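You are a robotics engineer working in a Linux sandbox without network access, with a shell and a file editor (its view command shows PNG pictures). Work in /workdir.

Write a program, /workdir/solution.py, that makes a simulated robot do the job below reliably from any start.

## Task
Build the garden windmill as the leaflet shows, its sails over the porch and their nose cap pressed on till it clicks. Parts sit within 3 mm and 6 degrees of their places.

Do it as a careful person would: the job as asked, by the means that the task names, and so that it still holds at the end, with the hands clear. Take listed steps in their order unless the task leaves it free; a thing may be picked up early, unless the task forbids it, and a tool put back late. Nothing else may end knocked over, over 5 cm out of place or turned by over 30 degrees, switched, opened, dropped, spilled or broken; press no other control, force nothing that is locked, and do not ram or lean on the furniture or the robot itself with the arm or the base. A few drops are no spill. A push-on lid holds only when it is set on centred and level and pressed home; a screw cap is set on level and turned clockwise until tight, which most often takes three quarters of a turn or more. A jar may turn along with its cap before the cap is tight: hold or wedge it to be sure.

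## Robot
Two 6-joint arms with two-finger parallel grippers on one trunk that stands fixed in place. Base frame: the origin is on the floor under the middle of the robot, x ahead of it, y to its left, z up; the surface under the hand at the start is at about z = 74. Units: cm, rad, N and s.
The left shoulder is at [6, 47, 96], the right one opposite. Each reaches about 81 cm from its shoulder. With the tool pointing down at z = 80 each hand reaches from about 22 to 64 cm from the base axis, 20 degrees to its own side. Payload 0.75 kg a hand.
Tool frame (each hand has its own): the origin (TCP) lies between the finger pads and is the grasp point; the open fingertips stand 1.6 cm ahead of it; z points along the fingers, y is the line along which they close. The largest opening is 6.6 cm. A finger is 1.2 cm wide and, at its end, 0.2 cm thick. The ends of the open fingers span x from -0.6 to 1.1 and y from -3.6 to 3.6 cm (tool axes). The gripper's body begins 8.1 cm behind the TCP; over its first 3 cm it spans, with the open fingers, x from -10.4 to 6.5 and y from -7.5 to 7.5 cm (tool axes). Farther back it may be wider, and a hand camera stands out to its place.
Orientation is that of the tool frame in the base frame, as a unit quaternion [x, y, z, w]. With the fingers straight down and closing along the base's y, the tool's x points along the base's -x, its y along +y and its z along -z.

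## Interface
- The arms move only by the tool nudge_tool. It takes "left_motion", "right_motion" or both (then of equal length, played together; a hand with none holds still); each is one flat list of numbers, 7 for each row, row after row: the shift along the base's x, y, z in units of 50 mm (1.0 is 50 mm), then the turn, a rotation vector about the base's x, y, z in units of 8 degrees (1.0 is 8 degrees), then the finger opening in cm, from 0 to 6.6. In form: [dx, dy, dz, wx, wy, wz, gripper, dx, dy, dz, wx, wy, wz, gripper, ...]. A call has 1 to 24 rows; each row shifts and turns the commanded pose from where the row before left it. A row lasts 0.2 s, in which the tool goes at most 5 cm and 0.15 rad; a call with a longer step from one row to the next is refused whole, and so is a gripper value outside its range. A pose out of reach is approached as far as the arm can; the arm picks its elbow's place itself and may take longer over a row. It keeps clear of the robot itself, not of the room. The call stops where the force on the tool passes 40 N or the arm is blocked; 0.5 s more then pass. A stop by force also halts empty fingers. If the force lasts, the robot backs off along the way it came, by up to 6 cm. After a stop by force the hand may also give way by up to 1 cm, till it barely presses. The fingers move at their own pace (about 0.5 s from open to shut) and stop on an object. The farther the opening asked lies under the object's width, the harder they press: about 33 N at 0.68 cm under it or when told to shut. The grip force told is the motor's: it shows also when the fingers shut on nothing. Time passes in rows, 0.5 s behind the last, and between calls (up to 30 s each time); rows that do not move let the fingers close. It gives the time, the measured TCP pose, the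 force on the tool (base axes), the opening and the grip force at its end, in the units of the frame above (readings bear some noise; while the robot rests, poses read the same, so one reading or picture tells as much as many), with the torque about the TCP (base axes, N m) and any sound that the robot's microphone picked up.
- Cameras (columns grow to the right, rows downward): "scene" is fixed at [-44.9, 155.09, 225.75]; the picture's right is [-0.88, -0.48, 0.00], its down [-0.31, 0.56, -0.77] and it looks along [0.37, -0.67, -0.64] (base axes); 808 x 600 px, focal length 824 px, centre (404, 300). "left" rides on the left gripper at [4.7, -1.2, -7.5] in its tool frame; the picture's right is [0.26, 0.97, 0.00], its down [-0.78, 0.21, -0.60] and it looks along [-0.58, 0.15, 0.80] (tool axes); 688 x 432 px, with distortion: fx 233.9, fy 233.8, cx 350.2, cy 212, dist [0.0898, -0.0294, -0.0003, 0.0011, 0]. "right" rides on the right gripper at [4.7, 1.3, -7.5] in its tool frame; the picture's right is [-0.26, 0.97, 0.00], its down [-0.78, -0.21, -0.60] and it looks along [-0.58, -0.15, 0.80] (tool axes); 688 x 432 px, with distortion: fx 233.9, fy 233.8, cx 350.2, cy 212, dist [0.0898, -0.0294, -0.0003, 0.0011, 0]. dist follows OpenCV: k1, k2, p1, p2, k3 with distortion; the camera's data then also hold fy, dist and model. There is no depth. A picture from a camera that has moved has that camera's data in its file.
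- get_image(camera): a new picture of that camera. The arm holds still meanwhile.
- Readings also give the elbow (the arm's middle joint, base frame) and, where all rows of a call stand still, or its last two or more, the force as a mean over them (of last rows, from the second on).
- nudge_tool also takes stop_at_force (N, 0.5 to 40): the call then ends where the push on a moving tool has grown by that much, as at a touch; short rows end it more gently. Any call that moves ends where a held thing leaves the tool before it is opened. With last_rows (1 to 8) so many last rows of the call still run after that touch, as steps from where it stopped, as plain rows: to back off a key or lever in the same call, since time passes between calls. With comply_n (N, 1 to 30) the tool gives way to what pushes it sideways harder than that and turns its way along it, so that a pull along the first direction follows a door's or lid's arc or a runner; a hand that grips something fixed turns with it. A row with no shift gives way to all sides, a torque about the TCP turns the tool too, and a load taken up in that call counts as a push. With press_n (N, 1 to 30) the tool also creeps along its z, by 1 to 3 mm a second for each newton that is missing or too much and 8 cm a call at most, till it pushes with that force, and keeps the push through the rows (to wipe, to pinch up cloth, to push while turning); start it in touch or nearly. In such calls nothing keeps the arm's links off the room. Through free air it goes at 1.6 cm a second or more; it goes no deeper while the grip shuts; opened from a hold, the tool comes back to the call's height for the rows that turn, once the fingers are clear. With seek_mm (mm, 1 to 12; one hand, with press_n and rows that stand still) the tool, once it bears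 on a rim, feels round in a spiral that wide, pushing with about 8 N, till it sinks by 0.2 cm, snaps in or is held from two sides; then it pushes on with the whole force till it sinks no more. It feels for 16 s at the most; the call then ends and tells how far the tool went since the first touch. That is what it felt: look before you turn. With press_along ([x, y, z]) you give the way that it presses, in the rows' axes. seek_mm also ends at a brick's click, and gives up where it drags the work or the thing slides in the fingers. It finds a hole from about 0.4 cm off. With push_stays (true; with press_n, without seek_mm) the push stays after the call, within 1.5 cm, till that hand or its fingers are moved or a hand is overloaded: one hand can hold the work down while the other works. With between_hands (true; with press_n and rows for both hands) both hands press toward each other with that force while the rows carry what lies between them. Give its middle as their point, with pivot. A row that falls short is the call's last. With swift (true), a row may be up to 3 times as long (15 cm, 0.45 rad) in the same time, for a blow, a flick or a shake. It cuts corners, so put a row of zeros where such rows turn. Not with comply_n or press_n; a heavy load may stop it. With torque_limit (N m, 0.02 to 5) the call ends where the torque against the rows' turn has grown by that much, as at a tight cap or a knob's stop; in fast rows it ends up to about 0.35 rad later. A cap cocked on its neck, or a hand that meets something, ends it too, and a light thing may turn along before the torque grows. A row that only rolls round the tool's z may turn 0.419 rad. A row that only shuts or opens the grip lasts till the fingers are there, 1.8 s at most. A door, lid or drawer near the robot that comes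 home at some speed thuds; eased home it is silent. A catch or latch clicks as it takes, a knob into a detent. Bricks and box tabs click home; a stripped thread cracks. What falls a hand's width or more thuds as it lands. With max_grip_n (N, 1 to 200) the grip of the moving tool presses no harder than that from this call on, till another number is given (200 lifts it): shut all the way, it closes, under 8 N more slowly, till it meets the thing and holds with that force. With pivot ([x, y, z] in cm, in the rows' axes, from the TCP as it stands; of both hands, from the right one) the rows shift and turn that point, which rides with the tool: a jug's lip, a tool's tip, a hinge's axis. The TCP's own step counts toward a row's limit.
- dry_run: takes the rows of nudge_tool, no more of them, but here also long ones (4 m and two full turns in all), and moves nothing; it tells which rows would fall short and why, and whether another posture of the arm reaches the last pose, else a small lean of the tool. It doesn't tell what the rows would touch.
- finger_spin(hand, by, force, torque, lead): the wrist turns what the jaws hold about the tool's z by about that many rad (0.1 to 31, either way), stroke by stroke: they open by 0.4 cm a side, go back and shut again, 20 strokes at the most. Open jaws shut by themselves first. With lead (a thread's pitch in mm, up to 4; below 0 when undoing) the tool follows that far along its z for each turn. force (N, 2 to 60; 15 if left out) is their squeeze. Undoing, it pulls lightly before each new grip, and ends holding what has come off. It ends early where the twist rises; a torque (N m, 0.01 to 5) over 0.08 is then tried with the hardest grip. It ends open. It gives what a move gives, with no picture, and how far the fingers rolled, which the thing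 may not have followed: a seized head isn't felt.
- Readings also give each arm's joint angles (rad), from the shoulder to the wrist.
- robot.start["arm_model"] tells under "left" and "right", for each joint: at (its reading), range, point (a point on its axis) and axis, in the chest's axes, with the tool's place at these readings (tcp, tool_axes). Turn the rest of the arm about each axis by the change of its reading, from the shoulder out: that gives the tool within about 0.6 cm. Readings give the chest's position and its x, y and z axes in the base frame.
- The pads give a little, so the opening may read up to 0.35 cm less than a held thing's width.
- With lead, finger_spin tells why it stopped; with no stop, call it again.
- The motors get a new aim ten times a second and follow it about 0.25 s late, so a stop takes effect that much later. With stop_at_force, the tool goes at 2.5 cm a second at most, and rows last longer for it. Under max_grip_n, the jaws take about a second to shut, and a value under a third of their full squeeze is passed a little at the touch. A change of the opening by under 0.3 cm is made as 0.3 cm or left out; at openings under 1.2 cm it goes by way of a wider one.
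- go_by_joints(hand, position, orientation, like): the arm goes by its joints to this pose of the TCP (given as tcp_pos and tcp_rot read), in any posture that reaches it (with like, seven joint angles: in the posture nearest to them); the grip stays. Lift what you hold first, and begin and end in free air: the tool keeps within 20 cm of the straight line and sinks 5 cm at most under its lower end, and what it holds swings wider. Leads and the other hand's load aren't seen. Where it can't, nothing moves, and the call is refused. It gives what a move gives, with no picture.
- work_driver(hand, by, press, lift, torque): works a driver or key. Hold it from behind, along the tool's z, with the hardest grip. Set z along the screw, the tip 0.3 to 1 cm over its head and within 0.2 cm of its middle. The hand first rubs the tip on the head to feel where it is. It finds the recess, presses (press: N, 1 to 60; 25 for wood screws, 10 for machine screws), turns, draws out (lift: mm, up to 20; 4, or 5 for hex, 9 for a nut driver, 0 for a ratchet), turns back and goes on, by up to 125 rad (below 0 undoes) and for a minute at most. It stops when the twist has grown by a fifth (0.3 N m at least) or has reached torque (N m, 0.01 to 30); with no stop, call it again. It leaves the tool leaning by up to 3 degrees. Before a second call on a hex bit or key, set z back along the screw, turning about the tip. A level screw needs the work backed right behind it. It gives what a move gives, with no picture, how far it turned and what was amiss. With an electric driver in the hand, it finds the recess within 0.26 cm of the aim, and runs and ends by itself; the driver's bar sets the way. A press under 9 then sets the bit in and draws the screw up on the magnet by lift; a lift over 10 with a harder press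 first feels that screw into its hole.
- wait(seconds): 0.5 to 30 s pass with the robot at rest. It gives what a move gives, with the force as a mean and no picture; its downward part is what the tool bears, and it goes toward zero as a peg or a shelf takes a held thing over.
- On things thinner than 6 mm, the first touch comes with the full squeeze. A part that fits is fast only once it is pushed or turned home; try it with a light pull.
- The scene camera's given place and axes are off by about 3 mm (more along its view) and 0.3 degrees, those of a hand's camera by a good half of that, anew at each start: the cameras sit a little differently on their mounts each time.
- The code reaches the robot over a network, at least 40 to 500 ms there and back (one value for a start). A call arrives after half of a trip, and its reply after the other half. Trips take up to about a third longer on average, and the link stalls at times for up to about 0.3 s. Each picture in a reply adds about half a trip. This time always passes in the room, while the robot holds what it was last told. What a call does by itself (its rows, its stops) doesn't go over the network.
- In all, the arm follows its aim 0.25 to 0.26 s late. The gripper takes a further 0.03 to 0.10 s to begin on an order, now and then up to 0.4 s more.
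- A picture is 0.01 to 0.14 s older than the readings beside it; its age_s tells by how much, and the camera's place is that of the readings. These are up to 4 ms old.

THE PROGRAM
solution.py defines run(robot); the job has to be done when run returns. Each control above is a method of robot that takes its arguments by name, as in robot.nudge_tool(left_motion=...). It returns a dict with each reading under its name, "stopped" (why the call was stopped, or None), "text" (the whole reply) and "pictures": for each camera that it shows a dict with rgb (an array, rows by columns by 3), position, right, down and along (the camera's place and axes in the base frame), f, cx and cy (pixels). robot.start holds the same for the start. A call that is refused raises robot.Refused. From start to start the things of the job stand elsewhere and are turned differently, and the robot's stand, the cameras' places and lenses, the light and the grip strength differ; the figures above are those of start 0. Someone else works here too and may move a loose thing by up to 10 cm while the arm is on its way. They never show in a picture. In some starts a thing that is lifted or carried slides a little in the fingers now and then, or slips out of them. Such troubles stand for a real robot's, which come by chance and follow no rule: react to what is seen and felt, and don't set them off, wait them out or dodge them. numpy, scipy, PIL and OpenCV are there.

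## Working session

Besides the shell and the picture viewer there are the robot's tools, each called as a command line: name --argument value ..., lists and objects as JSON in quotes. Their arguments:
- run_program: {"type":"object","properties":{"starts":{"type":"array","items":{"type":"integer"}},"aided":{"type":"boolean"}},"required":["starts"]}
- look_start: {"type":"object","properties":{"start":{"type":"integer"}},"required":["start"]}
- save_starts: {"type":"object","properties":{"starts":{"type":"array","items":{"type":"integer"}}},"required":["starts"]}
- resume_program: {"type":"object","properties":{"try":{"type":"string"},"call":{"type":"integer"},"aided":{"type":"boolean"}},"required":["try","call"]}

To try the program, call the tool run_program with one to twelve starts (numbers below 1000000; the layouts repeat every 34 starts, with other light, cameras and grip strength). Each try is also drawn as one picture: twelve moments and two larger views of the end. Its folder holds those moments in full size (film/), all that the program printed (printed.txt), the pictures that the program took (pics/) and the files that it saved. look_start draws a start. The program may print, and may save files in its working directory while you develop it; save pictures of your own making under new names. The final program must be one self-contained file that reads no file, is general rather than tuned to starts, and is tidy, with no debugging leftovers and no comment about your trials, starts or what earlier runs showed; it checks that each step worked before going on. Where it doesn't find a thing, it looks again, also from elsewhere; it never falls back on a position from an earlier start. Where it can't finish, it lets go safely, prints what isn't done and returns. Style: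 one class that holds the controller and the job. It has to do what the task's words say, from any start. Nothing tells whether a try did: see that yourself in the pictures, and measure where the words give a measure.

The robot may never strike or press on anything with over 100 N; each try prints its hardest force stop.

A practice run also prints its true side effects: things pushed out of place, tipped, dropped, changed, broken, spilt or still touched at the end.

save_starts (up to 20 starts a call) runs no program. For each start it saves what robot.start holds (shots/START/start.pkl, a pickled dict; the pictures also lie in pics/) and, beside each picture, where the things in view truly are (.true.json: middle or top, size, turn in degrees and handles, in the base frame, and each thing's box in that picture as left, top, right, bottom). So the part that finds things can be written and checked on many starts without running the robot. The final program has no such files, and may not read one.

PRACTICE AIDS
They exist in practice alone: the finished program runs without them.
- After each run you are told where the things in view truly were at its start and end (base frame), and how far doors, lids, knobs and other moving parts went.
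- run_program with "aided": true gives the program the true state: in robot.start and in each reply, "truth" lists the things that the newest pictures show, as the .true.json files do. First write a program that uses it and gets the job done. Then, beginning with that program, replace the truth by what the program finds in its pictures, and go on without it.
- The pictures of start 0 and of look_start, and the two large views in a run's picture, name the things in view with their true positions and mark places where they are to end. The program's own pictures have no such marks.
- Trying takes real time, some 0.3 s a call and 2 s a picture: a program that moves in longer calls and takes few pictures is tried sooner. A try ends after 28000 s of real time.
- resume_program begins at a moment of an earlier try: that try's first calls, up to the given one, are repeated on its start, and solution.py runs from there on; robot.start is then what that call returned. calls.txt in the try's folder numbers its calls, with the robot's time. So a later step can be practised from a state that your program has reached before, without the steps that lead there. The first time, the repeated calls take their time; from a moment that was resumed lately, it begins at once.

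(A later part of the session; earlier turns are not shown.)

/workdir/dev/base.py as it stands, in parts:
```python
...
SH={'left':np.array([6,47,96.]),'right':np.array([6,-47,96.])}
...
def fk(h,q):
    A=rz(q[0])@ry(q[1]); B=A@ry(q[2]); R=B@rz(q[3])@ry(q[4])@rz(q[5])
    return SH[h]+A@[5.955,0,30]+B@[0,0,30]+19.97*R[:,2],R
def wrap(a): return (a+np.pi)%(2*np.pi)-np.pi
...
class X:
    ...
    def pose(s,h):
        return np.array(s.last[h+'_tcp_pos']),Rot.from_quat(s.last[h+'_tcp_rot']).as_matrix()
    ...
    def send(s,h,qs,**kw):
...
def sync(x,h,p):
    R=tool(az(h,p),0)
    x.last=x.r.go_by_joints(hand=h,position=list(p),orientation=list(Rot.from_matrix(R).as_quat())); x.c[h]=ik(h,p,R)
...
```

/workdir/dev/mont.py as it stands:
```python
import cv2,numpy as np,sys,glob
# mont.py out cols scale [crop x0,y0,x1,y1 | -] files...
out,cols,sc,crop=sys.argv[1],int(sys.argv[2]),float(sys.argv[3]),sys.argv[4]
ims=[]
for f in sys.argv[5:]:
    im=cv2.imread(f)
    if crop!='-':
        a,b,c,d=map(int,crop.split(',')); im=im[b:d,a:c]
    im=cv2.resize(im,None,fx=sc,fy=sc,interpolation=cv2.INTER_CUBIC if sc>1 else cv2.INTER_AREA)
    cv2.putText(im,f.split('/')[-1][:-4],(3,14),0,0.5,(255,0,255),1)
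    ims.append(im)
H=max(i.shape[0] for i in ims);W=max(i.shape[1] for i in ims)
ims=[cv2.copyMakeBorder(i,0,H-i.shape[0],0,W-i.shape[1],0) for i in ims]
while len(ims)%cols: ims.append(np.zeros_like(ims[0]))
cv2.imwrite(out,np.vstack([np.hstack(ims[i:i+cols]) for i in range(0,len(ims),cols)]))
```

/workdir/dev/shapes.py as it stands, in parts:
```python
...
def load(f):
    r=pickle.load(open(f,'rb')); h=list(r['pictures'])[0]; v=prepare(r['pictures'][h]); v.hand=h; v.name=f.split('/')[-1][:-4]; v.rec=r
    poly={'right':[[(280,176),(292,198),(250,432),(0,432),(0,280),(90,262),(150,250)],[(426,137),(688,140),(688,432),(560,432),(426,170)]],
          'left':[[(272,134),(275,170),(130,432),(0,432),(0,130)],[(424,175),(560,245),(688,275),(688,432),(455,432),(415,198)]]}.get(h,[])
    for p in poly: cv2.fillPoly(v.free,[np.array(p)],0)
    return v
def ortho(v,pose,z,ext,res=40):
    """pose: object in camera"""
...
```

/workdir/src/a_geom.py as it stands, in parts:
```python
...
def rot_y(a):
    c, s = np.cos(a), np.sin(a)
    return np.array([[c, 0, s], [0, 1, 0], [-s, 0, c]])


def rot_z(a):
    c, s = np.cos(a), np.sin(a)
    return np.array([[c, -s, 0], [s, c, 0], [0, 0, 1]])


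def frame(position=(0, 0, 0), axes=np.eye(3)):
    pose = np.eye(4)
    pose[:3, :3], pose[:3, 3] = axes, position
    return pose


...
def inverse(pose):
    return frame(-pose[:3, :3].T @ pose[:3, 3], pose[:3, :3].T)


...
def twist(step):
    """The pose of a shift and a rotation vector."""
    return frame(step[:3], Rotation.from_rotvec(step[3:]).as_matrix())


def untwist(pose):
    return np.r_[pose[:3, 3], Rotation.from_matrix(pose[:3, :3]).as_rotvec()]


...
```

View /workdir/tmp/a.png

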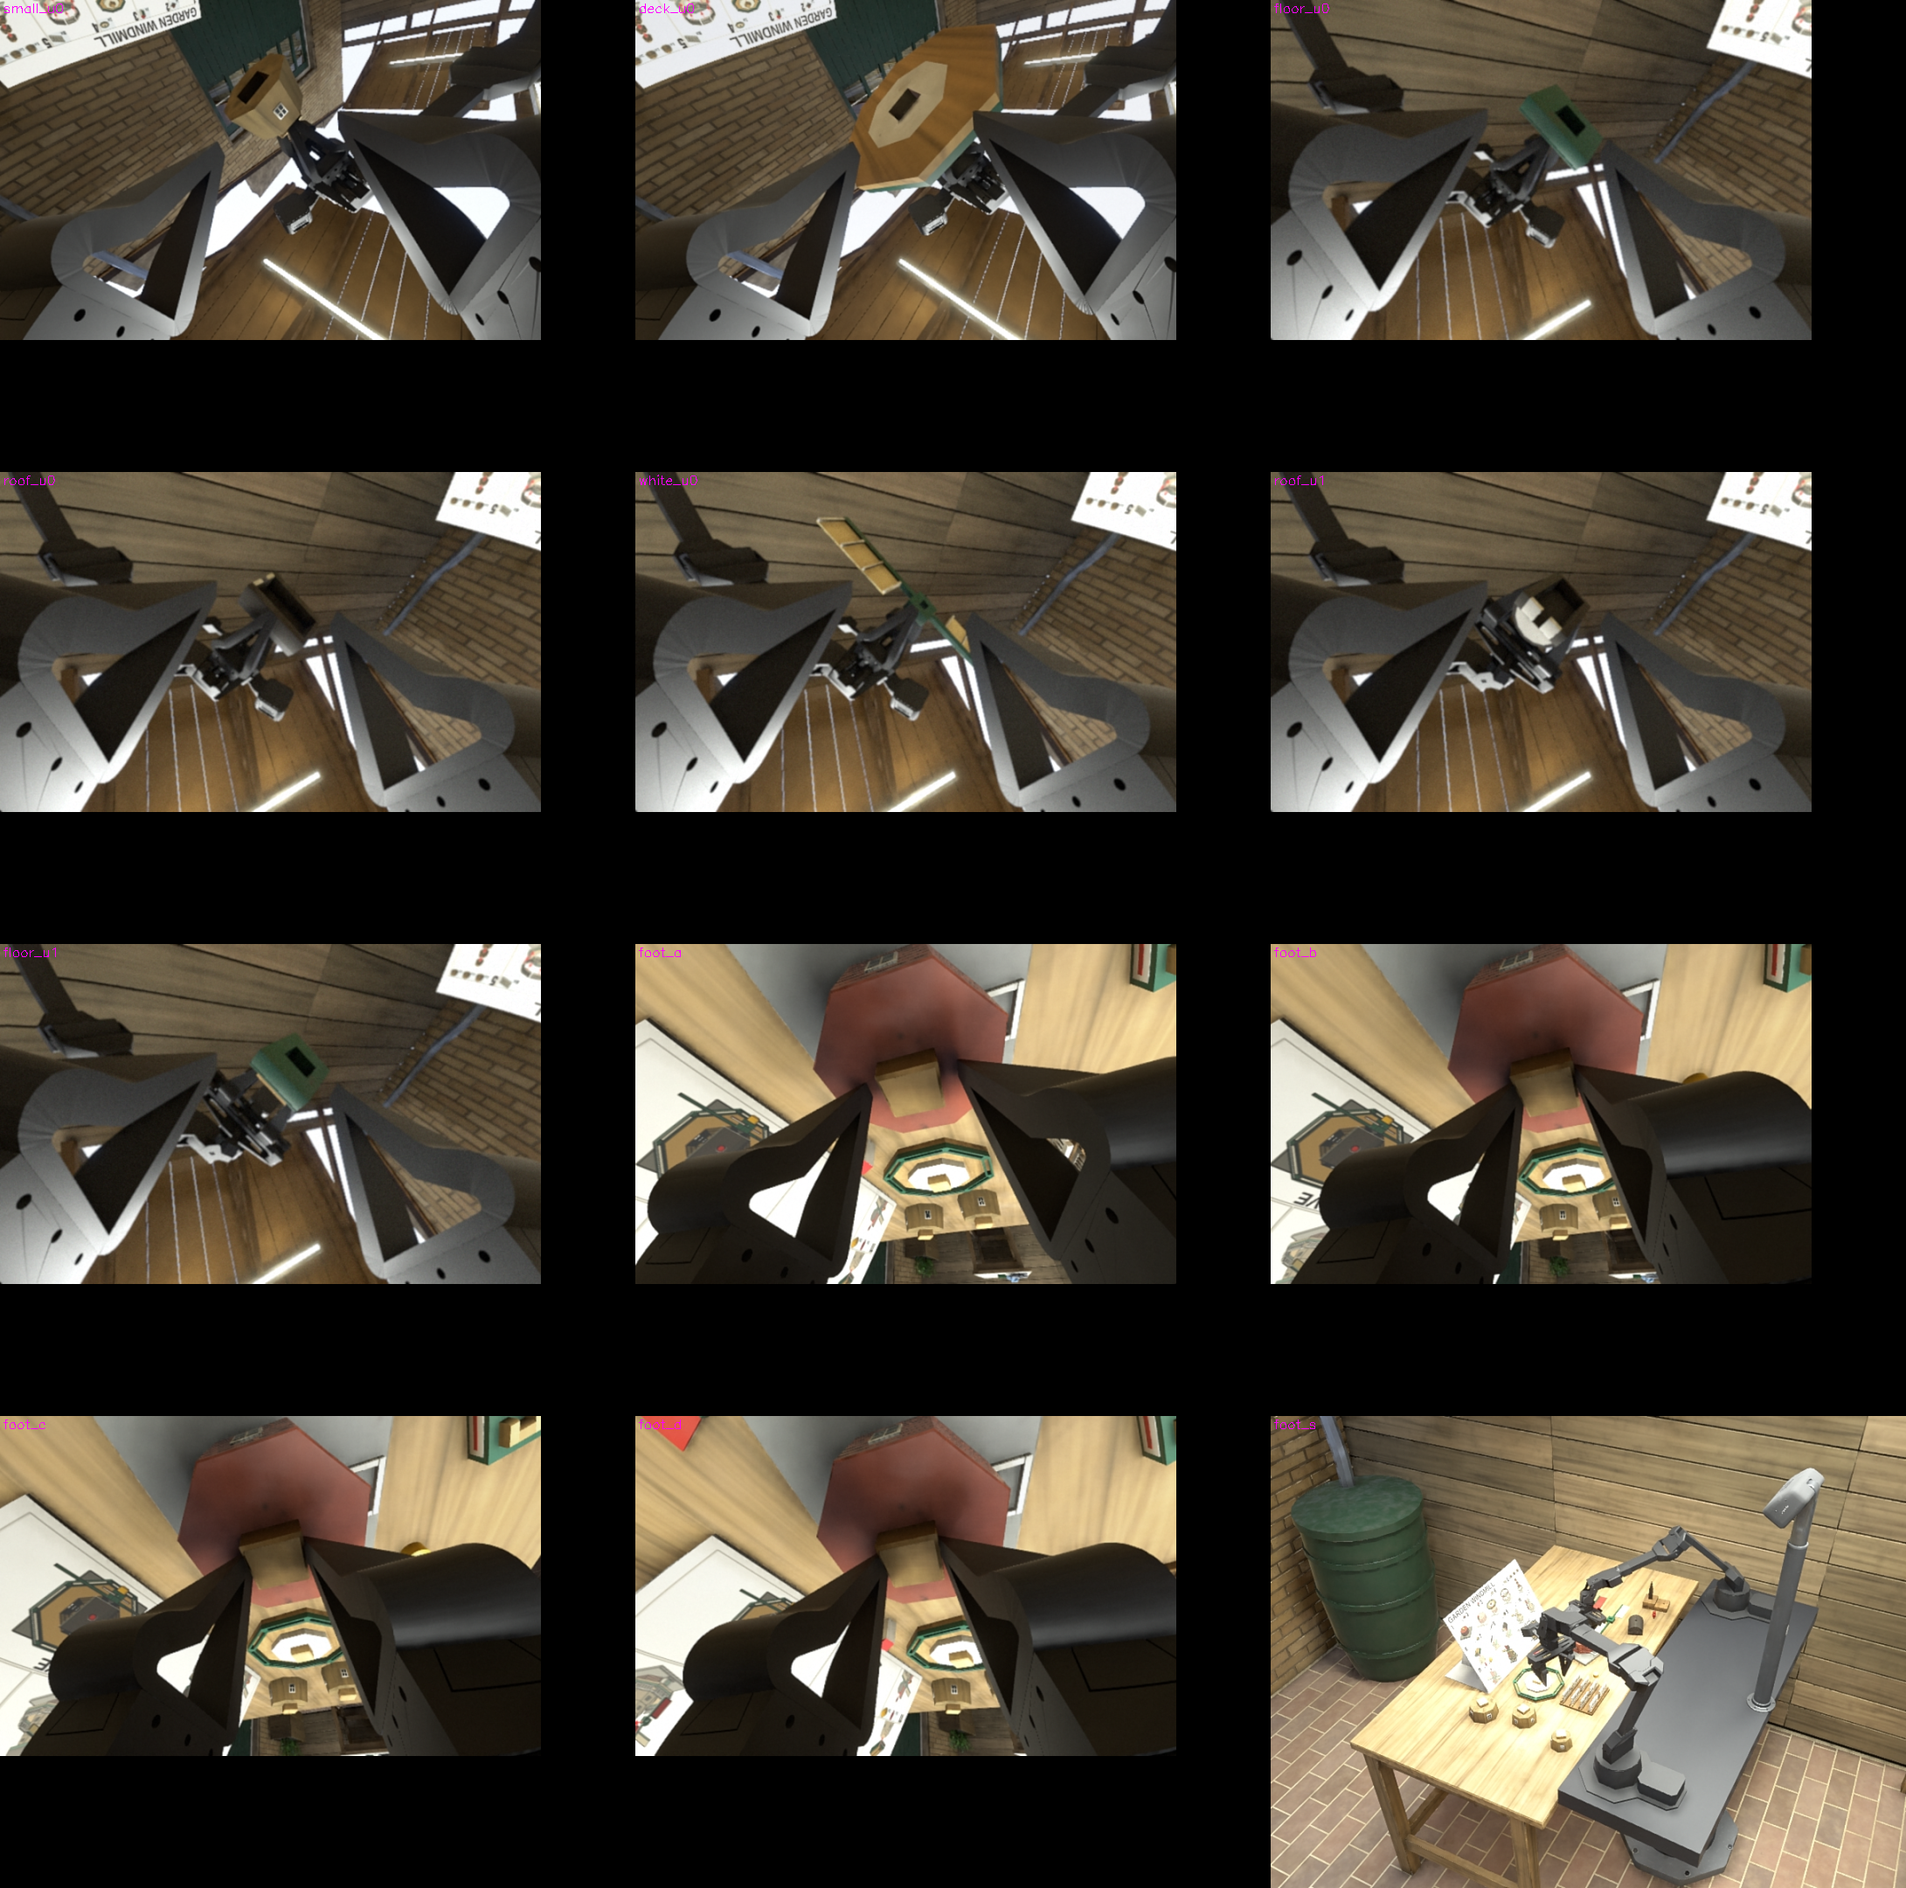

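View /workdir/tmp/b.png

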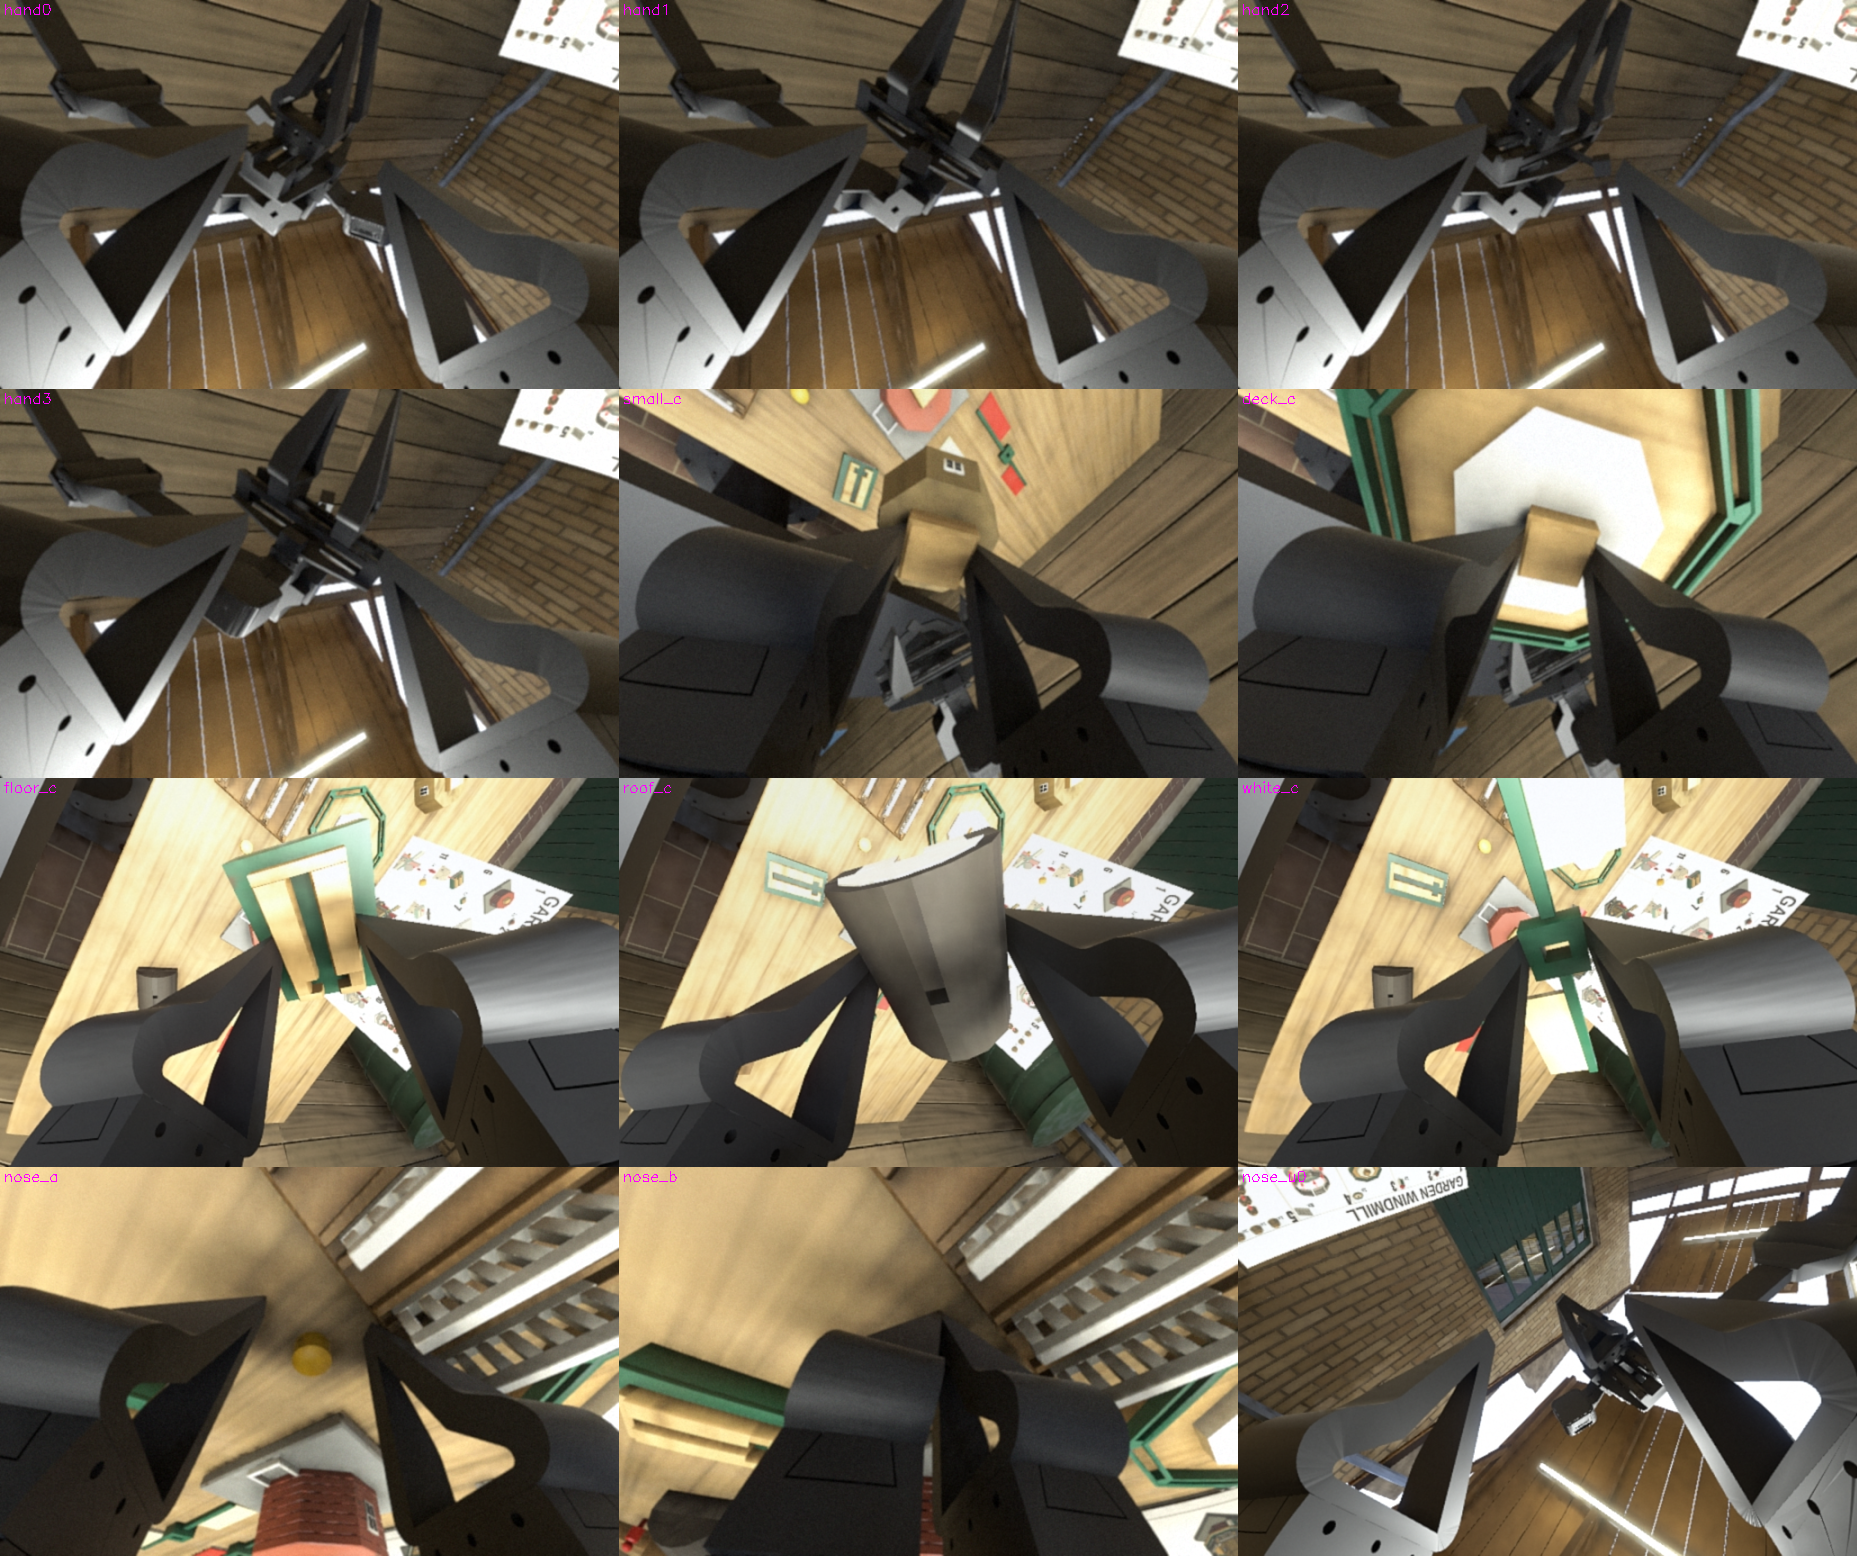

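```bash
cd /workdir && cat > tmp/p.py <<'E'
import sys,json; sys.path.insert(0,'dev')
from base import *
log=pickle.load(open('runs/011_start0/log.pkl','rb'))
for h,c,q,r in log[-17:]:
    print(h,np.round(r[h+'_tcp_pos'],2),np.round(fk(h,c)[0],1),((q-c)*1000).round(),r[h+'_wrist_force'],r[h+'_moment'],r[h+'_grip_width'],r['stopped'] is not None)
for s in range(34):
    T={}
    for c in ('scene','left','right'):
        for t in json.load(open(f'shots/{s}/pics/000_{c}.true.json'))['things']: T[t['name']]=t
    f=T.get('windmill foot')
    if f: x,y=f['centre'][:2]; print(s,x,y,'porch dir',int(np.degrees(wrap(np.radians(f['yaw']-90)))),'dL %.0f dR %.0f'%(np.hypot(x-6,y-47),np.hypot(x-6,y+47)),end=' | ' if s%2==0 else '\n')
E
python3 tmp/p.py
```

```text
right [47.71 -5.08 92.05] [48.  -4.8 92.8] [ 3.  1. 21. -8. -2. -6.] [-6.8, -5.9, 0.3] [-0.11, 0.12, 0.03] 5.0 False
right [47.98 -4.87 85.43] [48.1 -4.7 85.8] [ 1.  4.  3. -8.  2.  7.] [1.7, 2.3, 3.6] [-0.11, 0.1, -0.01] 5.0 False
right [47.83 -4.94 83.87] [47.9 -4.8 84.4] [ 1.  4. 11. -7. -5.  3.] [2.3, 1.6, 2.9] [-0.15, 0.08, 0.02] 5.0 False
right [48.09 -4.87 82.44] [48.1 -4.7 82.8] [-1.  7. -1. -6.  8.  1.] [2.1, 2.1, 2.7] [-0.09, 0.18, 0.0] 5.0 False
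right [47.94 -4.92 81.42] [47.9 -4.7 81.4] [-3. -2.  2. -6.  6. -0.] [-1.0, -2.0, 7.2] [-0.2, 0.25, 0.05] 5.0 False
right [47.9  -4.9  81.41] [47.9 -4.7 81.4] [-1. -0.  0. -4.  7. -1.] [4.0, 1.7, 13.5] [-0.25, 0.49, 0.11] 3.0 False
right [47.21 -5.64 81.58] [48.1 -4.7 85.8] [ 1. 58. 26. -6. -5. -7.] [-8.2, -7.5, -14.1] [0.22, -0.25, 0.0] 3.0 False
right [47.56 -5.21 82.39] [48.6 -4.2 88.4] [  3.  88.  25. -11.  -0.  -6.] [-5.2, -4.1, -18.0] [0.05, -0.13, 0.02] 3.0 False
right [47.61 -5.14 82.61] [48.8 -4.  90.1] [  4. 117.  16. -15.   7.   1.] [1.6, 2.0, -20.8] [0.06, -0.19, 0.01] 3.0 False
right [47.15 -5.61 81.47] [45.1 -9.7 85.7] [  -7.  308. -440.   99.  247. -647.] [-13.4, -11.9, -3.8] [-0.13, -0.61, -0.21] 3.0 True
right [47.11 -5.69 81.46] [ 45.4 -10.2  87.3] [  -5.  321. -409.  133.  213. -695.] [13.3, 14.7, -3.5] [-0.09, 0.77, 0.21] 3.03 False
right [47.14 -6.48 81.55] [ 45.9 -11.   89. ] [   1.  333. -373.  155.  194. -698.] [13.1, 16.9, -10.0] [0.15, 0.75, -0.05] 3.07 False
right [48.07 -6.   81.42] [45.1 -9.6 82.7] [ -20.  249. -436.   96.  268. -648.] [-3.0, -1.9, 5.7] [-0.12, -0.42, -0.05] 3.0 True
right [47.83 -6.01 81.61] [45.  -9.5 84.4] [ -28.  259. -405.  128.  239. -687.] [15.1, 13.5, -3.5] [-0.1, 0.86, 0.1] 3.0 False
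right [47.55 -6.33 81.89] [45.2 -9.8 86.1] [ -24.  273. -381.  146.  228. -698.] [13.6, 14.7, -10.6] [0.1, 0.58, -0.02] 3.03 False
right [47.9  -6.21 83.36] [45.2 -9.8 86.1] [ -22.  247. -378.  134.  226. -698.] [9.7, 9.4, -1.6] [-0.11, 0.17, -0.02] 5.0 False
right [48.09 -6.12 92.08] [45.  -9.8 92.7] [ -20.  285. -494.   88.  280. -621.] [-8.4, -6.3, -0.2] [-0.11, 0.02, 0.0] 5.0 False
0 47.8 -4.8 porch dir 176 dL 67 dR 59 | 1 55.8 0.1 porch dir -71 dL 68 dR 69
2 53.0 3.9 porch dir -171 dL 64 dR 69 | 3 55.2 -17.2 porch dir -22 dL 81 dR 58
4 59.8 -7.4 porch dir -2 dL 77 dR 67 | 5 53.1 3.6 porch dir 167 dL 64 dR 69
6 56.7 -9.4 porch dir 105 dL 76 dR 63 | 7 48.5 3.7 porch dir -165 dL 61 dR 66
8 57.2 3.2 porch dir -109 dL 67 dR 72 | 9 42.4 3.2 porch dir 112 dL 57 dR 62
10 43.0 -12.4 porch dir 168 dL 70 dR 51 | 11 50.7 -17.3 porch dir 167 dL 78 dR 54
12 56.5 -0.1 porch dir 18 dL 69 dR 69 | 13 50.5 -4.9 porch dir 63 dL 68 dR 61
14 52.0 -3.1 porch dir 171 dL 68 dR 64 | 15 55.6 -3.9 porch dir -78 dL 71 dR 66
16 49.8 -6.5 porch dir 81 dL 69 dR 60 | 17 58.9 -8.4 porch dir -31 dL 77 dR 65
18 50.2 -5.1 porch dir -165 dL 68 dR 61 | 19 43.0 8.5 porch dir -27 dL 53 dR 67
20 46.1 -1.0 porch dir -68 dL 63 dR 61 | 21 55.3 -6.5 porch dir 176 dL 73 dR 64
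22 60.6 -8.5 porch dir -171 dL 78 dR 67 | 23 41.7 -1.7 porch dir 70 dL 60 dR 58
24 61.5 -12.1 porch dir 15 dL 81 dR 66 | 25 43.3 -5.7 porch dir -180 dL 65 dR 56
26 55.1 1.9 porch dir -171 dL 67 dR 69 | 27 55.1 -3.9 porch dir 27 dL 71 dR 65
28 36.1 -10.9 porch dir -89 dL 65 dR 47 | 29 54.4 -13.9 porch dir 108 dL 78 dR 59
30 46.6 -9.2 porch dir 167 dL 69 dR 55 | 31 52.1 -9.1 porch dir 90 dL 73 dR 60
32 50.9 4.9 porch dir 15 dL 62 dR 69 | 33 48.9 -1.4 porch dir -161 dL 65 dR 63
```

```bash
cd /workdir && tail -22 runs/011_start0/calls.txt | cut -c1-200
cat > tmp/exp.py <<'E'
def run(robot):
    def show(tag,r,pic=True):
        f=[t for t in robot.get_image(camera='scene')['truth'] if 'foot' in t['name']][0] if pic else None
        print(tag,r['right_tcp_pos'],r['right_joint angles'][-1],r['right_wrist_force'],r['right_moment'],r['right_grip_width'],r['stopped'],f and (f['centre'],f['yaw'],f['tilt'],f['foot_top_z']))
    def mv(tag,d,w,n,pic=True):
        show(tag,robot.nudge_tool(right_motion=([x/5/n for x in d]+[x/8/n for x in w]+[0])*n),pic)
    mv('up',[0,0,3],[0,0,0],6,False)
    mv('turn',[0,0,0],[0,0,-20],12)
    mv('turn',[0,0,0],[0,0,-20],12)
    mv('drag',[-2,-2,0],[0,0,0],12)
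    mv('drag',[-2,-2,0],[0,0,0],12)
    mv('side',[2,-2,0],[0,0,0],12)
    mv('side',[2,-2,0],[0,0,0],12)
    mv('back',[-2,2,0],[0,0,0],12)
    for i in range(6): mv('up',[0,0,2],[0,0,0],6)
    mv('down',[0,0,-14],[0,0,0],16)
    robot.nudge_tool(right_motion=[0,0,0,0,0,0,6]*3+[0,0,0.5,0,0,0,6]*3)
E
cat dev/base.py tmp/exp.py > solution.py
```

```text
207 357.5 s nudge_tool
208 358.9 s nudge_tool
209 359.9 s nudge_tool
210 360.9 s nudge_tool
211 361.9 s nudge_tool
212 362.2 s get_image
213 364.0 s nudge_tool
214 364.3 s get_image
215 365.7 s nudge_tool
216 366.7 s nudge_tool
217 367.7 s nudge_tool
218 368.0 s get_image
219 369.6 s nudge_tool
220 370.6 s nudge_tool
221 371.6 s nudge_tool
222 371.9 s get_image
223 372.4 s get_image
224 374.4 s nudge_tool
225 375.6 s nudge_tool
226 376.6 s nudge_tool
227 378.2 s nudge_tool
228 380.2 s nudge_tool
```

resume_program --try "011_start0" --call 213 --aided true

```text
start 0: the program ran to its end; ended at 411 s after 30 calls; force stops 1, the hardest at 47 N; side effects: none; picture: runs/012_start0/film.png
truly, at the start (base frame, cm): windmill foot middle [47.8, -4.8, 77.6], turned -94.0 degrees; porch middle [58.6, 7.4, 75.9], turned -173.0 degrees; stage deck middle [51.1, 18.6, 75.6], turned -86.0 degrees; white railing middle [28.9, 18.7, 76.6], turned -89.0 degrees; white railing middle [29.1, 11.7, 76.6], turned -89.0 degrees; white railing middle [32.3, 18.8, 76.6], turned -89.0 degrees; white railing middle [32.5, 11.8, 76.6], turned -89.0 degrees; white railing middle [35.7, 18.9, 76.6], turned -89.0 degrees; white railing middle [35.9, 11.9, 76.6], turned -89.0 degrees; white railing middle [39.1, 19.0, 76.6], turned -89.0 degrees; white railing middle [39.3, 12.0, 76.6], turned -89.0 degrees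; large thatched storey middle [59.3, 39.0, 76.9], turned -27.0 degrees; medium thatched storey middle [46.0, 34.9, 76.8], turned 79.0 degrees; small thatched storey middle [30.8, 38.8, 76.7], turned -144.0 degrees; green cap floor middle [30.9, -6.6, 75.3], turned 108.0 degrees; windshaft middle [37.3, -43.5, 80.0], turned -79.0 degrees
truly, at the end (base frame, cm): windmill foot middle [44.5, -12.0, 77.8], turned -135.0 degrees; porch middle [58.6, 7.4, 75.9], turned -173.0 degrees; stage deck middle [50.9, 18.5, 75.6], turned -87.0 degrees; white railing middle [28.0, 19.2, 76.6], turned -87.0 degrees; white railing middle [28.3, 12.3, 76.6], turned -87.0 degrees; white railing middle [31.3, 19.4, 76.6], turned -87.0 degrees; white railing middle [32.0, 12.6, 76.6], turned -87.0 degrees; white railing middle [34.7, 19.6, 76.6], turned -87.0 degrees; white railing middle [35.4, 13.0, 76.6], turned -87.0 degrees; white railing middle [38.4, 19.8, 76.6], turned -87.0 degrees; white railing middle [38.8, 13.0, 76.6], turned -87.0 degrees; large thatched storey middle [59.3, 39.0, 76.9], turned -27.0 degrees; medium thatched storey middle [46.0, 34.9, 76.8], turned 79.0 degrees; small thatched storey middle [30.0, 38.3, 76.7], turned -144.0 degrees; green cap floor middle [29.9, -6.1, 75.3], turned 112.0 degrees; windshaft middle [37.3, -43.5, 80.0], turned -79.0 degrees
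up [47.36, -5.38, 81.47] -0.813 [-5.4, -5.7, -10.2] [0.28, -0.66, 0.14] 3.0 None None
turn [47.26, -5.12, 81.45] -0.496 [12.2, 12.0, -1.2] [-0.21, 0.27, 1.11] 3.22 None ([47.1, -5.2, 77.6], -100.0, 0, [74.0, 81.2])
turn [47.17, -5.36, 81.42] -0.063 [-3.1, -4.6, -1.9] [0.49, 0.38, 0.65] 3.4 None ([46.9, -5.5, 77.6], -117.0, 0, [74.0, 81.2])
drag [45.45, -7.04, 81.43] -0.038 [13.9, 14.3, -5.5] [-0.11, 0.12, 0.19] 3.11 None ([45.4, -6.9, 77.6], -129.0, 0, [74.0, 81.2])
drag [43.44, -9.19, 81.44] -0.028 [12.4, 11.7, -7.0] [0.05, -0.05, 0.04] 3.0 None ([43.4, -9.0, 77.6], -134.0, 0, [74.0, 81.2])
side [44.29, -10.45, 81.49] -0.084 [-1.2, 7.7, -7.2] [-0.14, -0.28, 0.01] 3.0 None ([44.3, -10.3, 77.6], -133.0, 0, [74.0, 81.3])
side [46.97, -13.54, 81.58] -0.145 [-3.4, -2.8, -13.5] [0.06, -0.11, 0.0] 3.0 None ([47.0, -13.4, 77.7], -134.0, 0, [74.0, 81.3])
back [45.29, -11.63, 81.53] -0.091 [5.6, 4.1, -9.0] [0.12, 0.05, 0.03] 3.0 None ([45.3, -11.5, 77.6], -134.0, 0, [74.0, 81.2])
up [44.71, -12.0, 81.56] -0.087 [-1.6, -2.2, -17.5] [0.13, -0.29, 0.01] 3.0 None ([44.7, -11.9, 77.7], -134.0, 0, [74.0, 81.3])
up [44.54, -12.11, 82.22] -0.087 [2.3, 1.7, -21.2] [0.07, -0.09, 0.06] 3.0 None ([44.4, -12.1, 78.3], -134.0, 2, [74.4, 82.2])
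up [44.53, -12.12, 83.04] -0.087 [5.0, 4.7, -23.2] [0.12, -0.2, -0.02] 3.0 None ([44.3, -12.1, 79.1], -134.0, 3, [75.1, 83.2])
up [44.22, -12.39, 82.8] -0.087 [0.7, 0.6, -11.5] [-0.09, 0.05, 0.0] 3.0 stopped in row 5 (right hand): the arm was blocked; the commanded pose is now the measured one ([43.9, -12.5, 78.8], -134.0, 5, [74.5, 83.1])
up [43.84, -12.73, 83.01] -0.087 [-5.8, -5.4, -16.7] [0.09, -0.2, -0.02] 3.0 None ([43.5, -12.9, 79.1], -134.0, 7, [74.6, 83.6])
up [43.72, -12.82, 83.8] -0.087 [-1.7, -1.9, -19.3] [0.13, -0.23, 0.03] 3.0 None ([43.3, -13.0, 80.0], -134.0, 8, [75.3, 84.7])
down [44.69, -12.0, 81.61] -0.075 [-0.6, 1.7, -0.5] [-0.12, -0.49, -0.01] 3.0 stopped in row 12 (right hand): the force on the tool passed its limit at 47 N (the readings are from after the stop); the commanded pose is now the measured one ([44.5, -12.0, 77.8], -135.0, 2, [74.0, 81.6])
```

```bash
cd /workdir
cat > dev/kreg.py <<'E'
from shapes import *
import base
from scipy.optimize import least_squares
def F(h,q): p,R=base.fk(h,q); return frame(p,R)
def chain(q):
    A=rot_z(q[0]); B=A@rot_y(q[1]); C=B@rot_y(q[2]); D=C@rot_z(q[3]); E=D@rot_y(q[4]); G=E@rot_z(q[5])
    el=B@[5.955,0,30]; w=el+C@[0,0,30]
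    return np.array([[0,0,0],[0,0,0],el,w,w,w]),np.array([A[:,2],B[:,1],C[:,1],D[:,2],E[:,1],G[:,2]]),G
def torque(q):
    P,A,G=chain(q)
    m=[(1,.79,P[2]*.7),(2,.32,P[2]+(P[3]-P[2])*.35),(3,.41,P[2]+(P[3]-P[2])*.85),(5,.75,P[3]+G@[-1.5,0,9.5])]
    return np.array([sum(np.cross(c-P[j],[0,0,-9.81*w])@A[j]/100 for k,w,c in m if k>=j) for j in range(6)])
for h in ('right','left'):
    rows=pickle.load(open(f'/workdir/tmp/kerr_{h}.pkl','rb'))
    print(h,len(rows),np.median([r[4] for r in rows],0))
    for name,use in (('off+mount',range(12)),('+sag',range(18)),('+sag+scale',range(24)),('+sag+lash',list(range(18))+list(range(24,30))),('+sag+base',list(range(18))+list(range(30,36))),('all',range(36))):
        use=list(use)
        sd=np.r_[[.04]*6,[.17]*3,[.003]*3,[.005,.005,.005,.03,.03,.03],[.01]*6,[.01]*6,[.3]*3,[.005]*3]
        def res(x,raw=False):
            p=np.zeros(36);p[use]=x*sd[use]; out=[]
            for n,q,e,M,s,T in rows:
                t=torque(q)
                pred=inverse(F(h,q))@frame(base.SH[h])@twist(p[30:])@frame(-base.SH[h])@F(h,q+p[:6]+p[12:18]*t+p[18:24]*(q-[0,.6,1.4,0,1,0])+p[24:30]*np.tanh(t/.05))@M@twist(p[6:12])
                d=untwist(frame((0,0,-14))@inverse(pred)@twist(e)@M@frame((0,0,14))); out.append(d)
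            out=np.array(out)
            if raw: return out,p
            return np.r_[(out/[.05,.05,.05,.003,.003,.003]).ravel(),x]
        x=least_squares(res,np.zeros(len(use)),loss='soft_l1').x; o,p=res(x,True)
        print('%-11s'%name,'mad',(np.median(np.abs(o),0)*1.48*[10,10,10,57,57,57]).round(2),'rms',(o.std(0)*[10,10,10,57,57,57]).round(2))
        if name in('+sag','all'): print((p.reshape(6,6)*1000).round(1))
E
cd dev && python3 kreg.py
```

```text
right 49 [0.055 0.053 0.039 0.003 0.003 0.002]
off+mount   mad [0.42 0.74 0.79 0.12 0.11 0.12] rms [0.7  0.81 0.77 0.16 0.13 0.14]
+sag        mad [0.47 0.74 0.75 0.1  0.12 0.13] rms [0.7  0.76 0.74 0.15 0.14 0.14]
[[  -1.2   -2.3    1.7   11.2   -4.4   13.6]
 [-131.8 -122.  -297.4   -1.     1.4    1.2]
 [   0.    -0.1    0.2    6.7    1.1   -8.5]
 [   0.     0.     0.     0.     0.     0. ]
 [   0.     0.     0.     0.     0.     0. ]
 [   0.     0.     0.     0.     0.     0. ]]
+sag+scale  mad [0.26 0.6  0.45 0.1  0.14 0.16] rms [0.5  0.65 0.55 0.15 0.14 0.16]
+sag+lash   mad [0.48 0.74 0.81 0.11 0.12 0.13] rms [0.7  0.76 0.73 0.15 0.13 0.14]
+sag+base   mad [0.13 0.19 0.28 0.09 0.09 0.04] rms [0.32 0.2  0.32 0.08 0.09 0.07]
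all         mad [0.13 0.2  0.26 0.08 0.09 0.03] rms [0.29 0.2  0.3  0.07 0.09 0.07]
[[  -2.8   -5.8   -0.3    7.6   -4.5   13.8]
 [-130.5  -98.6 -312.6   -1.2    0.1    0.4]
 [  -0.    -0.2   -0.1   -0.6   -2.    -6. ]
 [   0.8    0.4   -0.9   -0.5   -0.6    0.2]
 [  -0.    -0.4   -0.     0.     0.2   -0.2]
 [ -93.2  -46.    -3.9    0.8    9.5   -0. ]]
left 35 [0.047 0.056 0.032 0.003 0.002 0.001]
off+mount   mad [1.08 0.74 0.96 0.2  0.16 0.21] rms [0.94 0.83 0.92 0.22 0.17 0.19]
+sag        mad [0.91 0.65 0.88 0.27 0.17 0.13] rms [0.8  0.76 0.85 0.25 0.17 0.13]
[[ -12.9   11.2   -9.2   46.2   31.   -12.2]
 [ 175.   171.5 -381.9    2.9    0.9    0.3]
 [   0.     0.6   -4.8   -9.7   -1.2   11.3]
 [   0.     0.     0.     0.     0.     0. ]
 [   0.     0.     0.     0.     0.     0. ]
 [   0.     0.     0.     0.     0.     0. ]]
+sag+scale  mad [0.39 0.43 0.54 0.23 0.23 0.15] rms [0.4  0.42 0.52 0.23 0.23 0.14]
+sag+lash   mad [0.89 0.65 0.91 0.26 0.16 0.13] rms [0.81 0.76 0.85 0.24 0.17 0.13]
+sag+base   mad [0.15 0.16 0.28 0.12 0.1  0.08] rms [0.16 0.2  0.3  0.21 0.13 0.06]
all         mad [0.12 0.19 0.22 0.13 0.09 0.06] rms [0.16 0.22 0.27 0.21 0.12 0.06]
[[ -12.4    2.8   -2.3   45.3   24.7  -12.4]
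 [ 178.3  148.7 -370.5   -0.5    0.    -0.3]
 [  -0.    -0.3    0.2    0.6   -3.7    0.2]
 [   1.3    3.6    0.2   -0.1    0.8   -0.1]
 [  -0.     0.2   -0.1    0.1    0.8    1.3]
 [ 387.2 -293.2  -34.8    2.6   -0.4   -0.2]]
```

```bash
cd /workdir
cat > dev/fing.py <<'E'
from shapes import *
MT={'right':twist(np.array([4.6609, 1.2449, -7.4025, -0.4472, -0.5835, 1.7606]))@twist(np.array([-130.5,-98.6,-312.6,-1.2,0.1,0.4])/1e3),
    'left':twist(np.array([4.616,-1.412,-7.306,-0.5433,-0.4193,1.2662]))@twist(np.array([178.3,148.7,-370.5,-0.5,0,-0.3])/1e3)}
if __name__=='__main__':
  ims=[]
  for h,sg in (('right',-1),('right',1),('left',1),('left',-1)):
    v=load(f'/workdir/runs/010_start0/f_{h}6.6.pkl'); v.rgb=(255*(v.rgb/255.)**.5).astype(np.uint8)
    plane=frame((0,sg*3.295,0),np.array([[1,0,0],[0,0,1],[0,-1,0]]).T)
    ims.append(ortho(v,inverse(MT[h])@plane,0,(-3,5,-8,3),60))
  cv2.imwrite('/workdir/tmp/a.png',np.hstack(ims))
E
cd dev && python3 fing.py; cd ..; python3 dev/mont.py tmp/b.png 4 2 220,0,460,270 runs/011_start0/hand{0,1,2,3}.png
```

```text
(no output)
```

View /workdir/tmp/a.png

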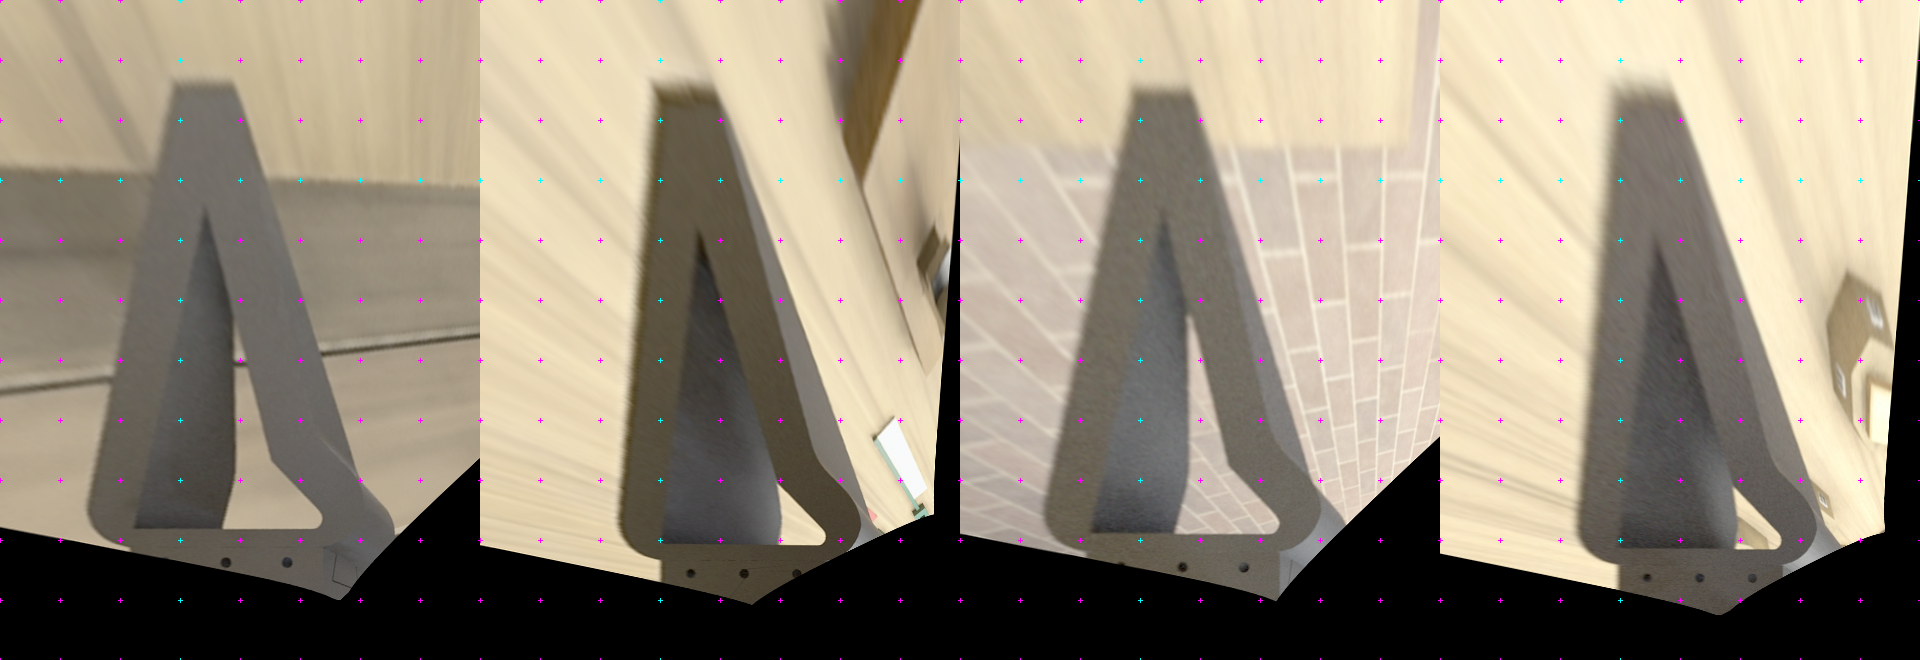

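View /workdir/tmp/b.png

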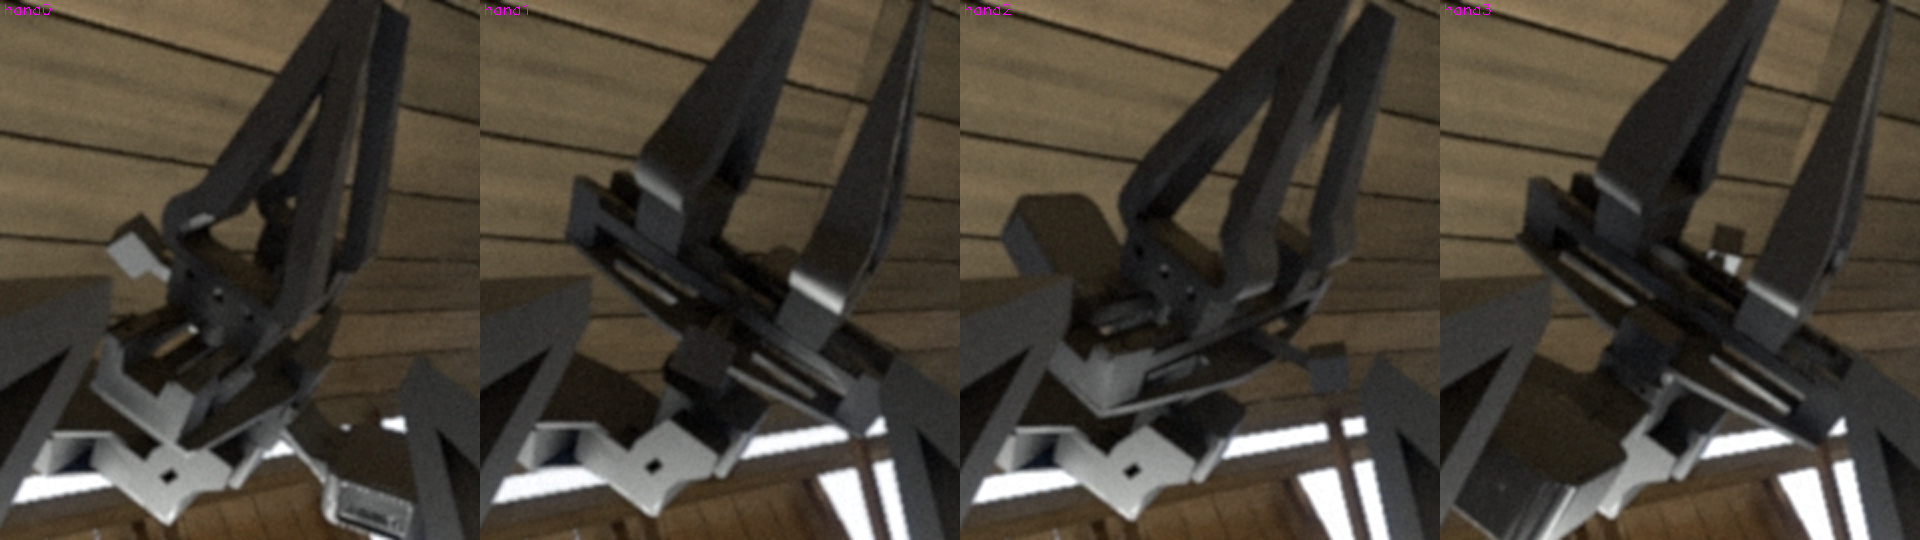

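```bash
cd /workdir
cat > tmp/exp.py <<'E'
def run(robot):
    x=X(robot); out={}
    for h,s in (('right',-1),):
        sync(x,h,[42,s*12,100])
        for j,w in ((0,.012),(1,.05),(2,.03),(3,.02),(4,.02)):
            e=np.eye(6)[j]
            x.send(h,[x.c[h]+e*w/2,x.c[h]+e*w])
            for mode in ('plain','kick'):
                L=[]
                for i in range(12):
                    q=x.c[h]+e*0.0008
                    x.send(h,[q] if mode=='plain' else [q+np.eye(6)[5]*0.02,q]); L.append((x.c[h].copy(),x.q(h),x.pose(h)[0],x.last[h+'_tcp_rot']))
                out[j,mode]=L
            L=[]
            for i in range(12):
                q=x.c[h]-e*w/8; x.send(h,[q]); L.append((x.c[h].copy(),x.q(h),x.pose(h)[0],x.last[h+'_tcp_rot']))
            out[j,'back']=L
    pickle.dump(out,open('steps.pkl','wb'))
E
cat dev/base.py tmp/exp.py > solution.py
```

```text
(no output)
```

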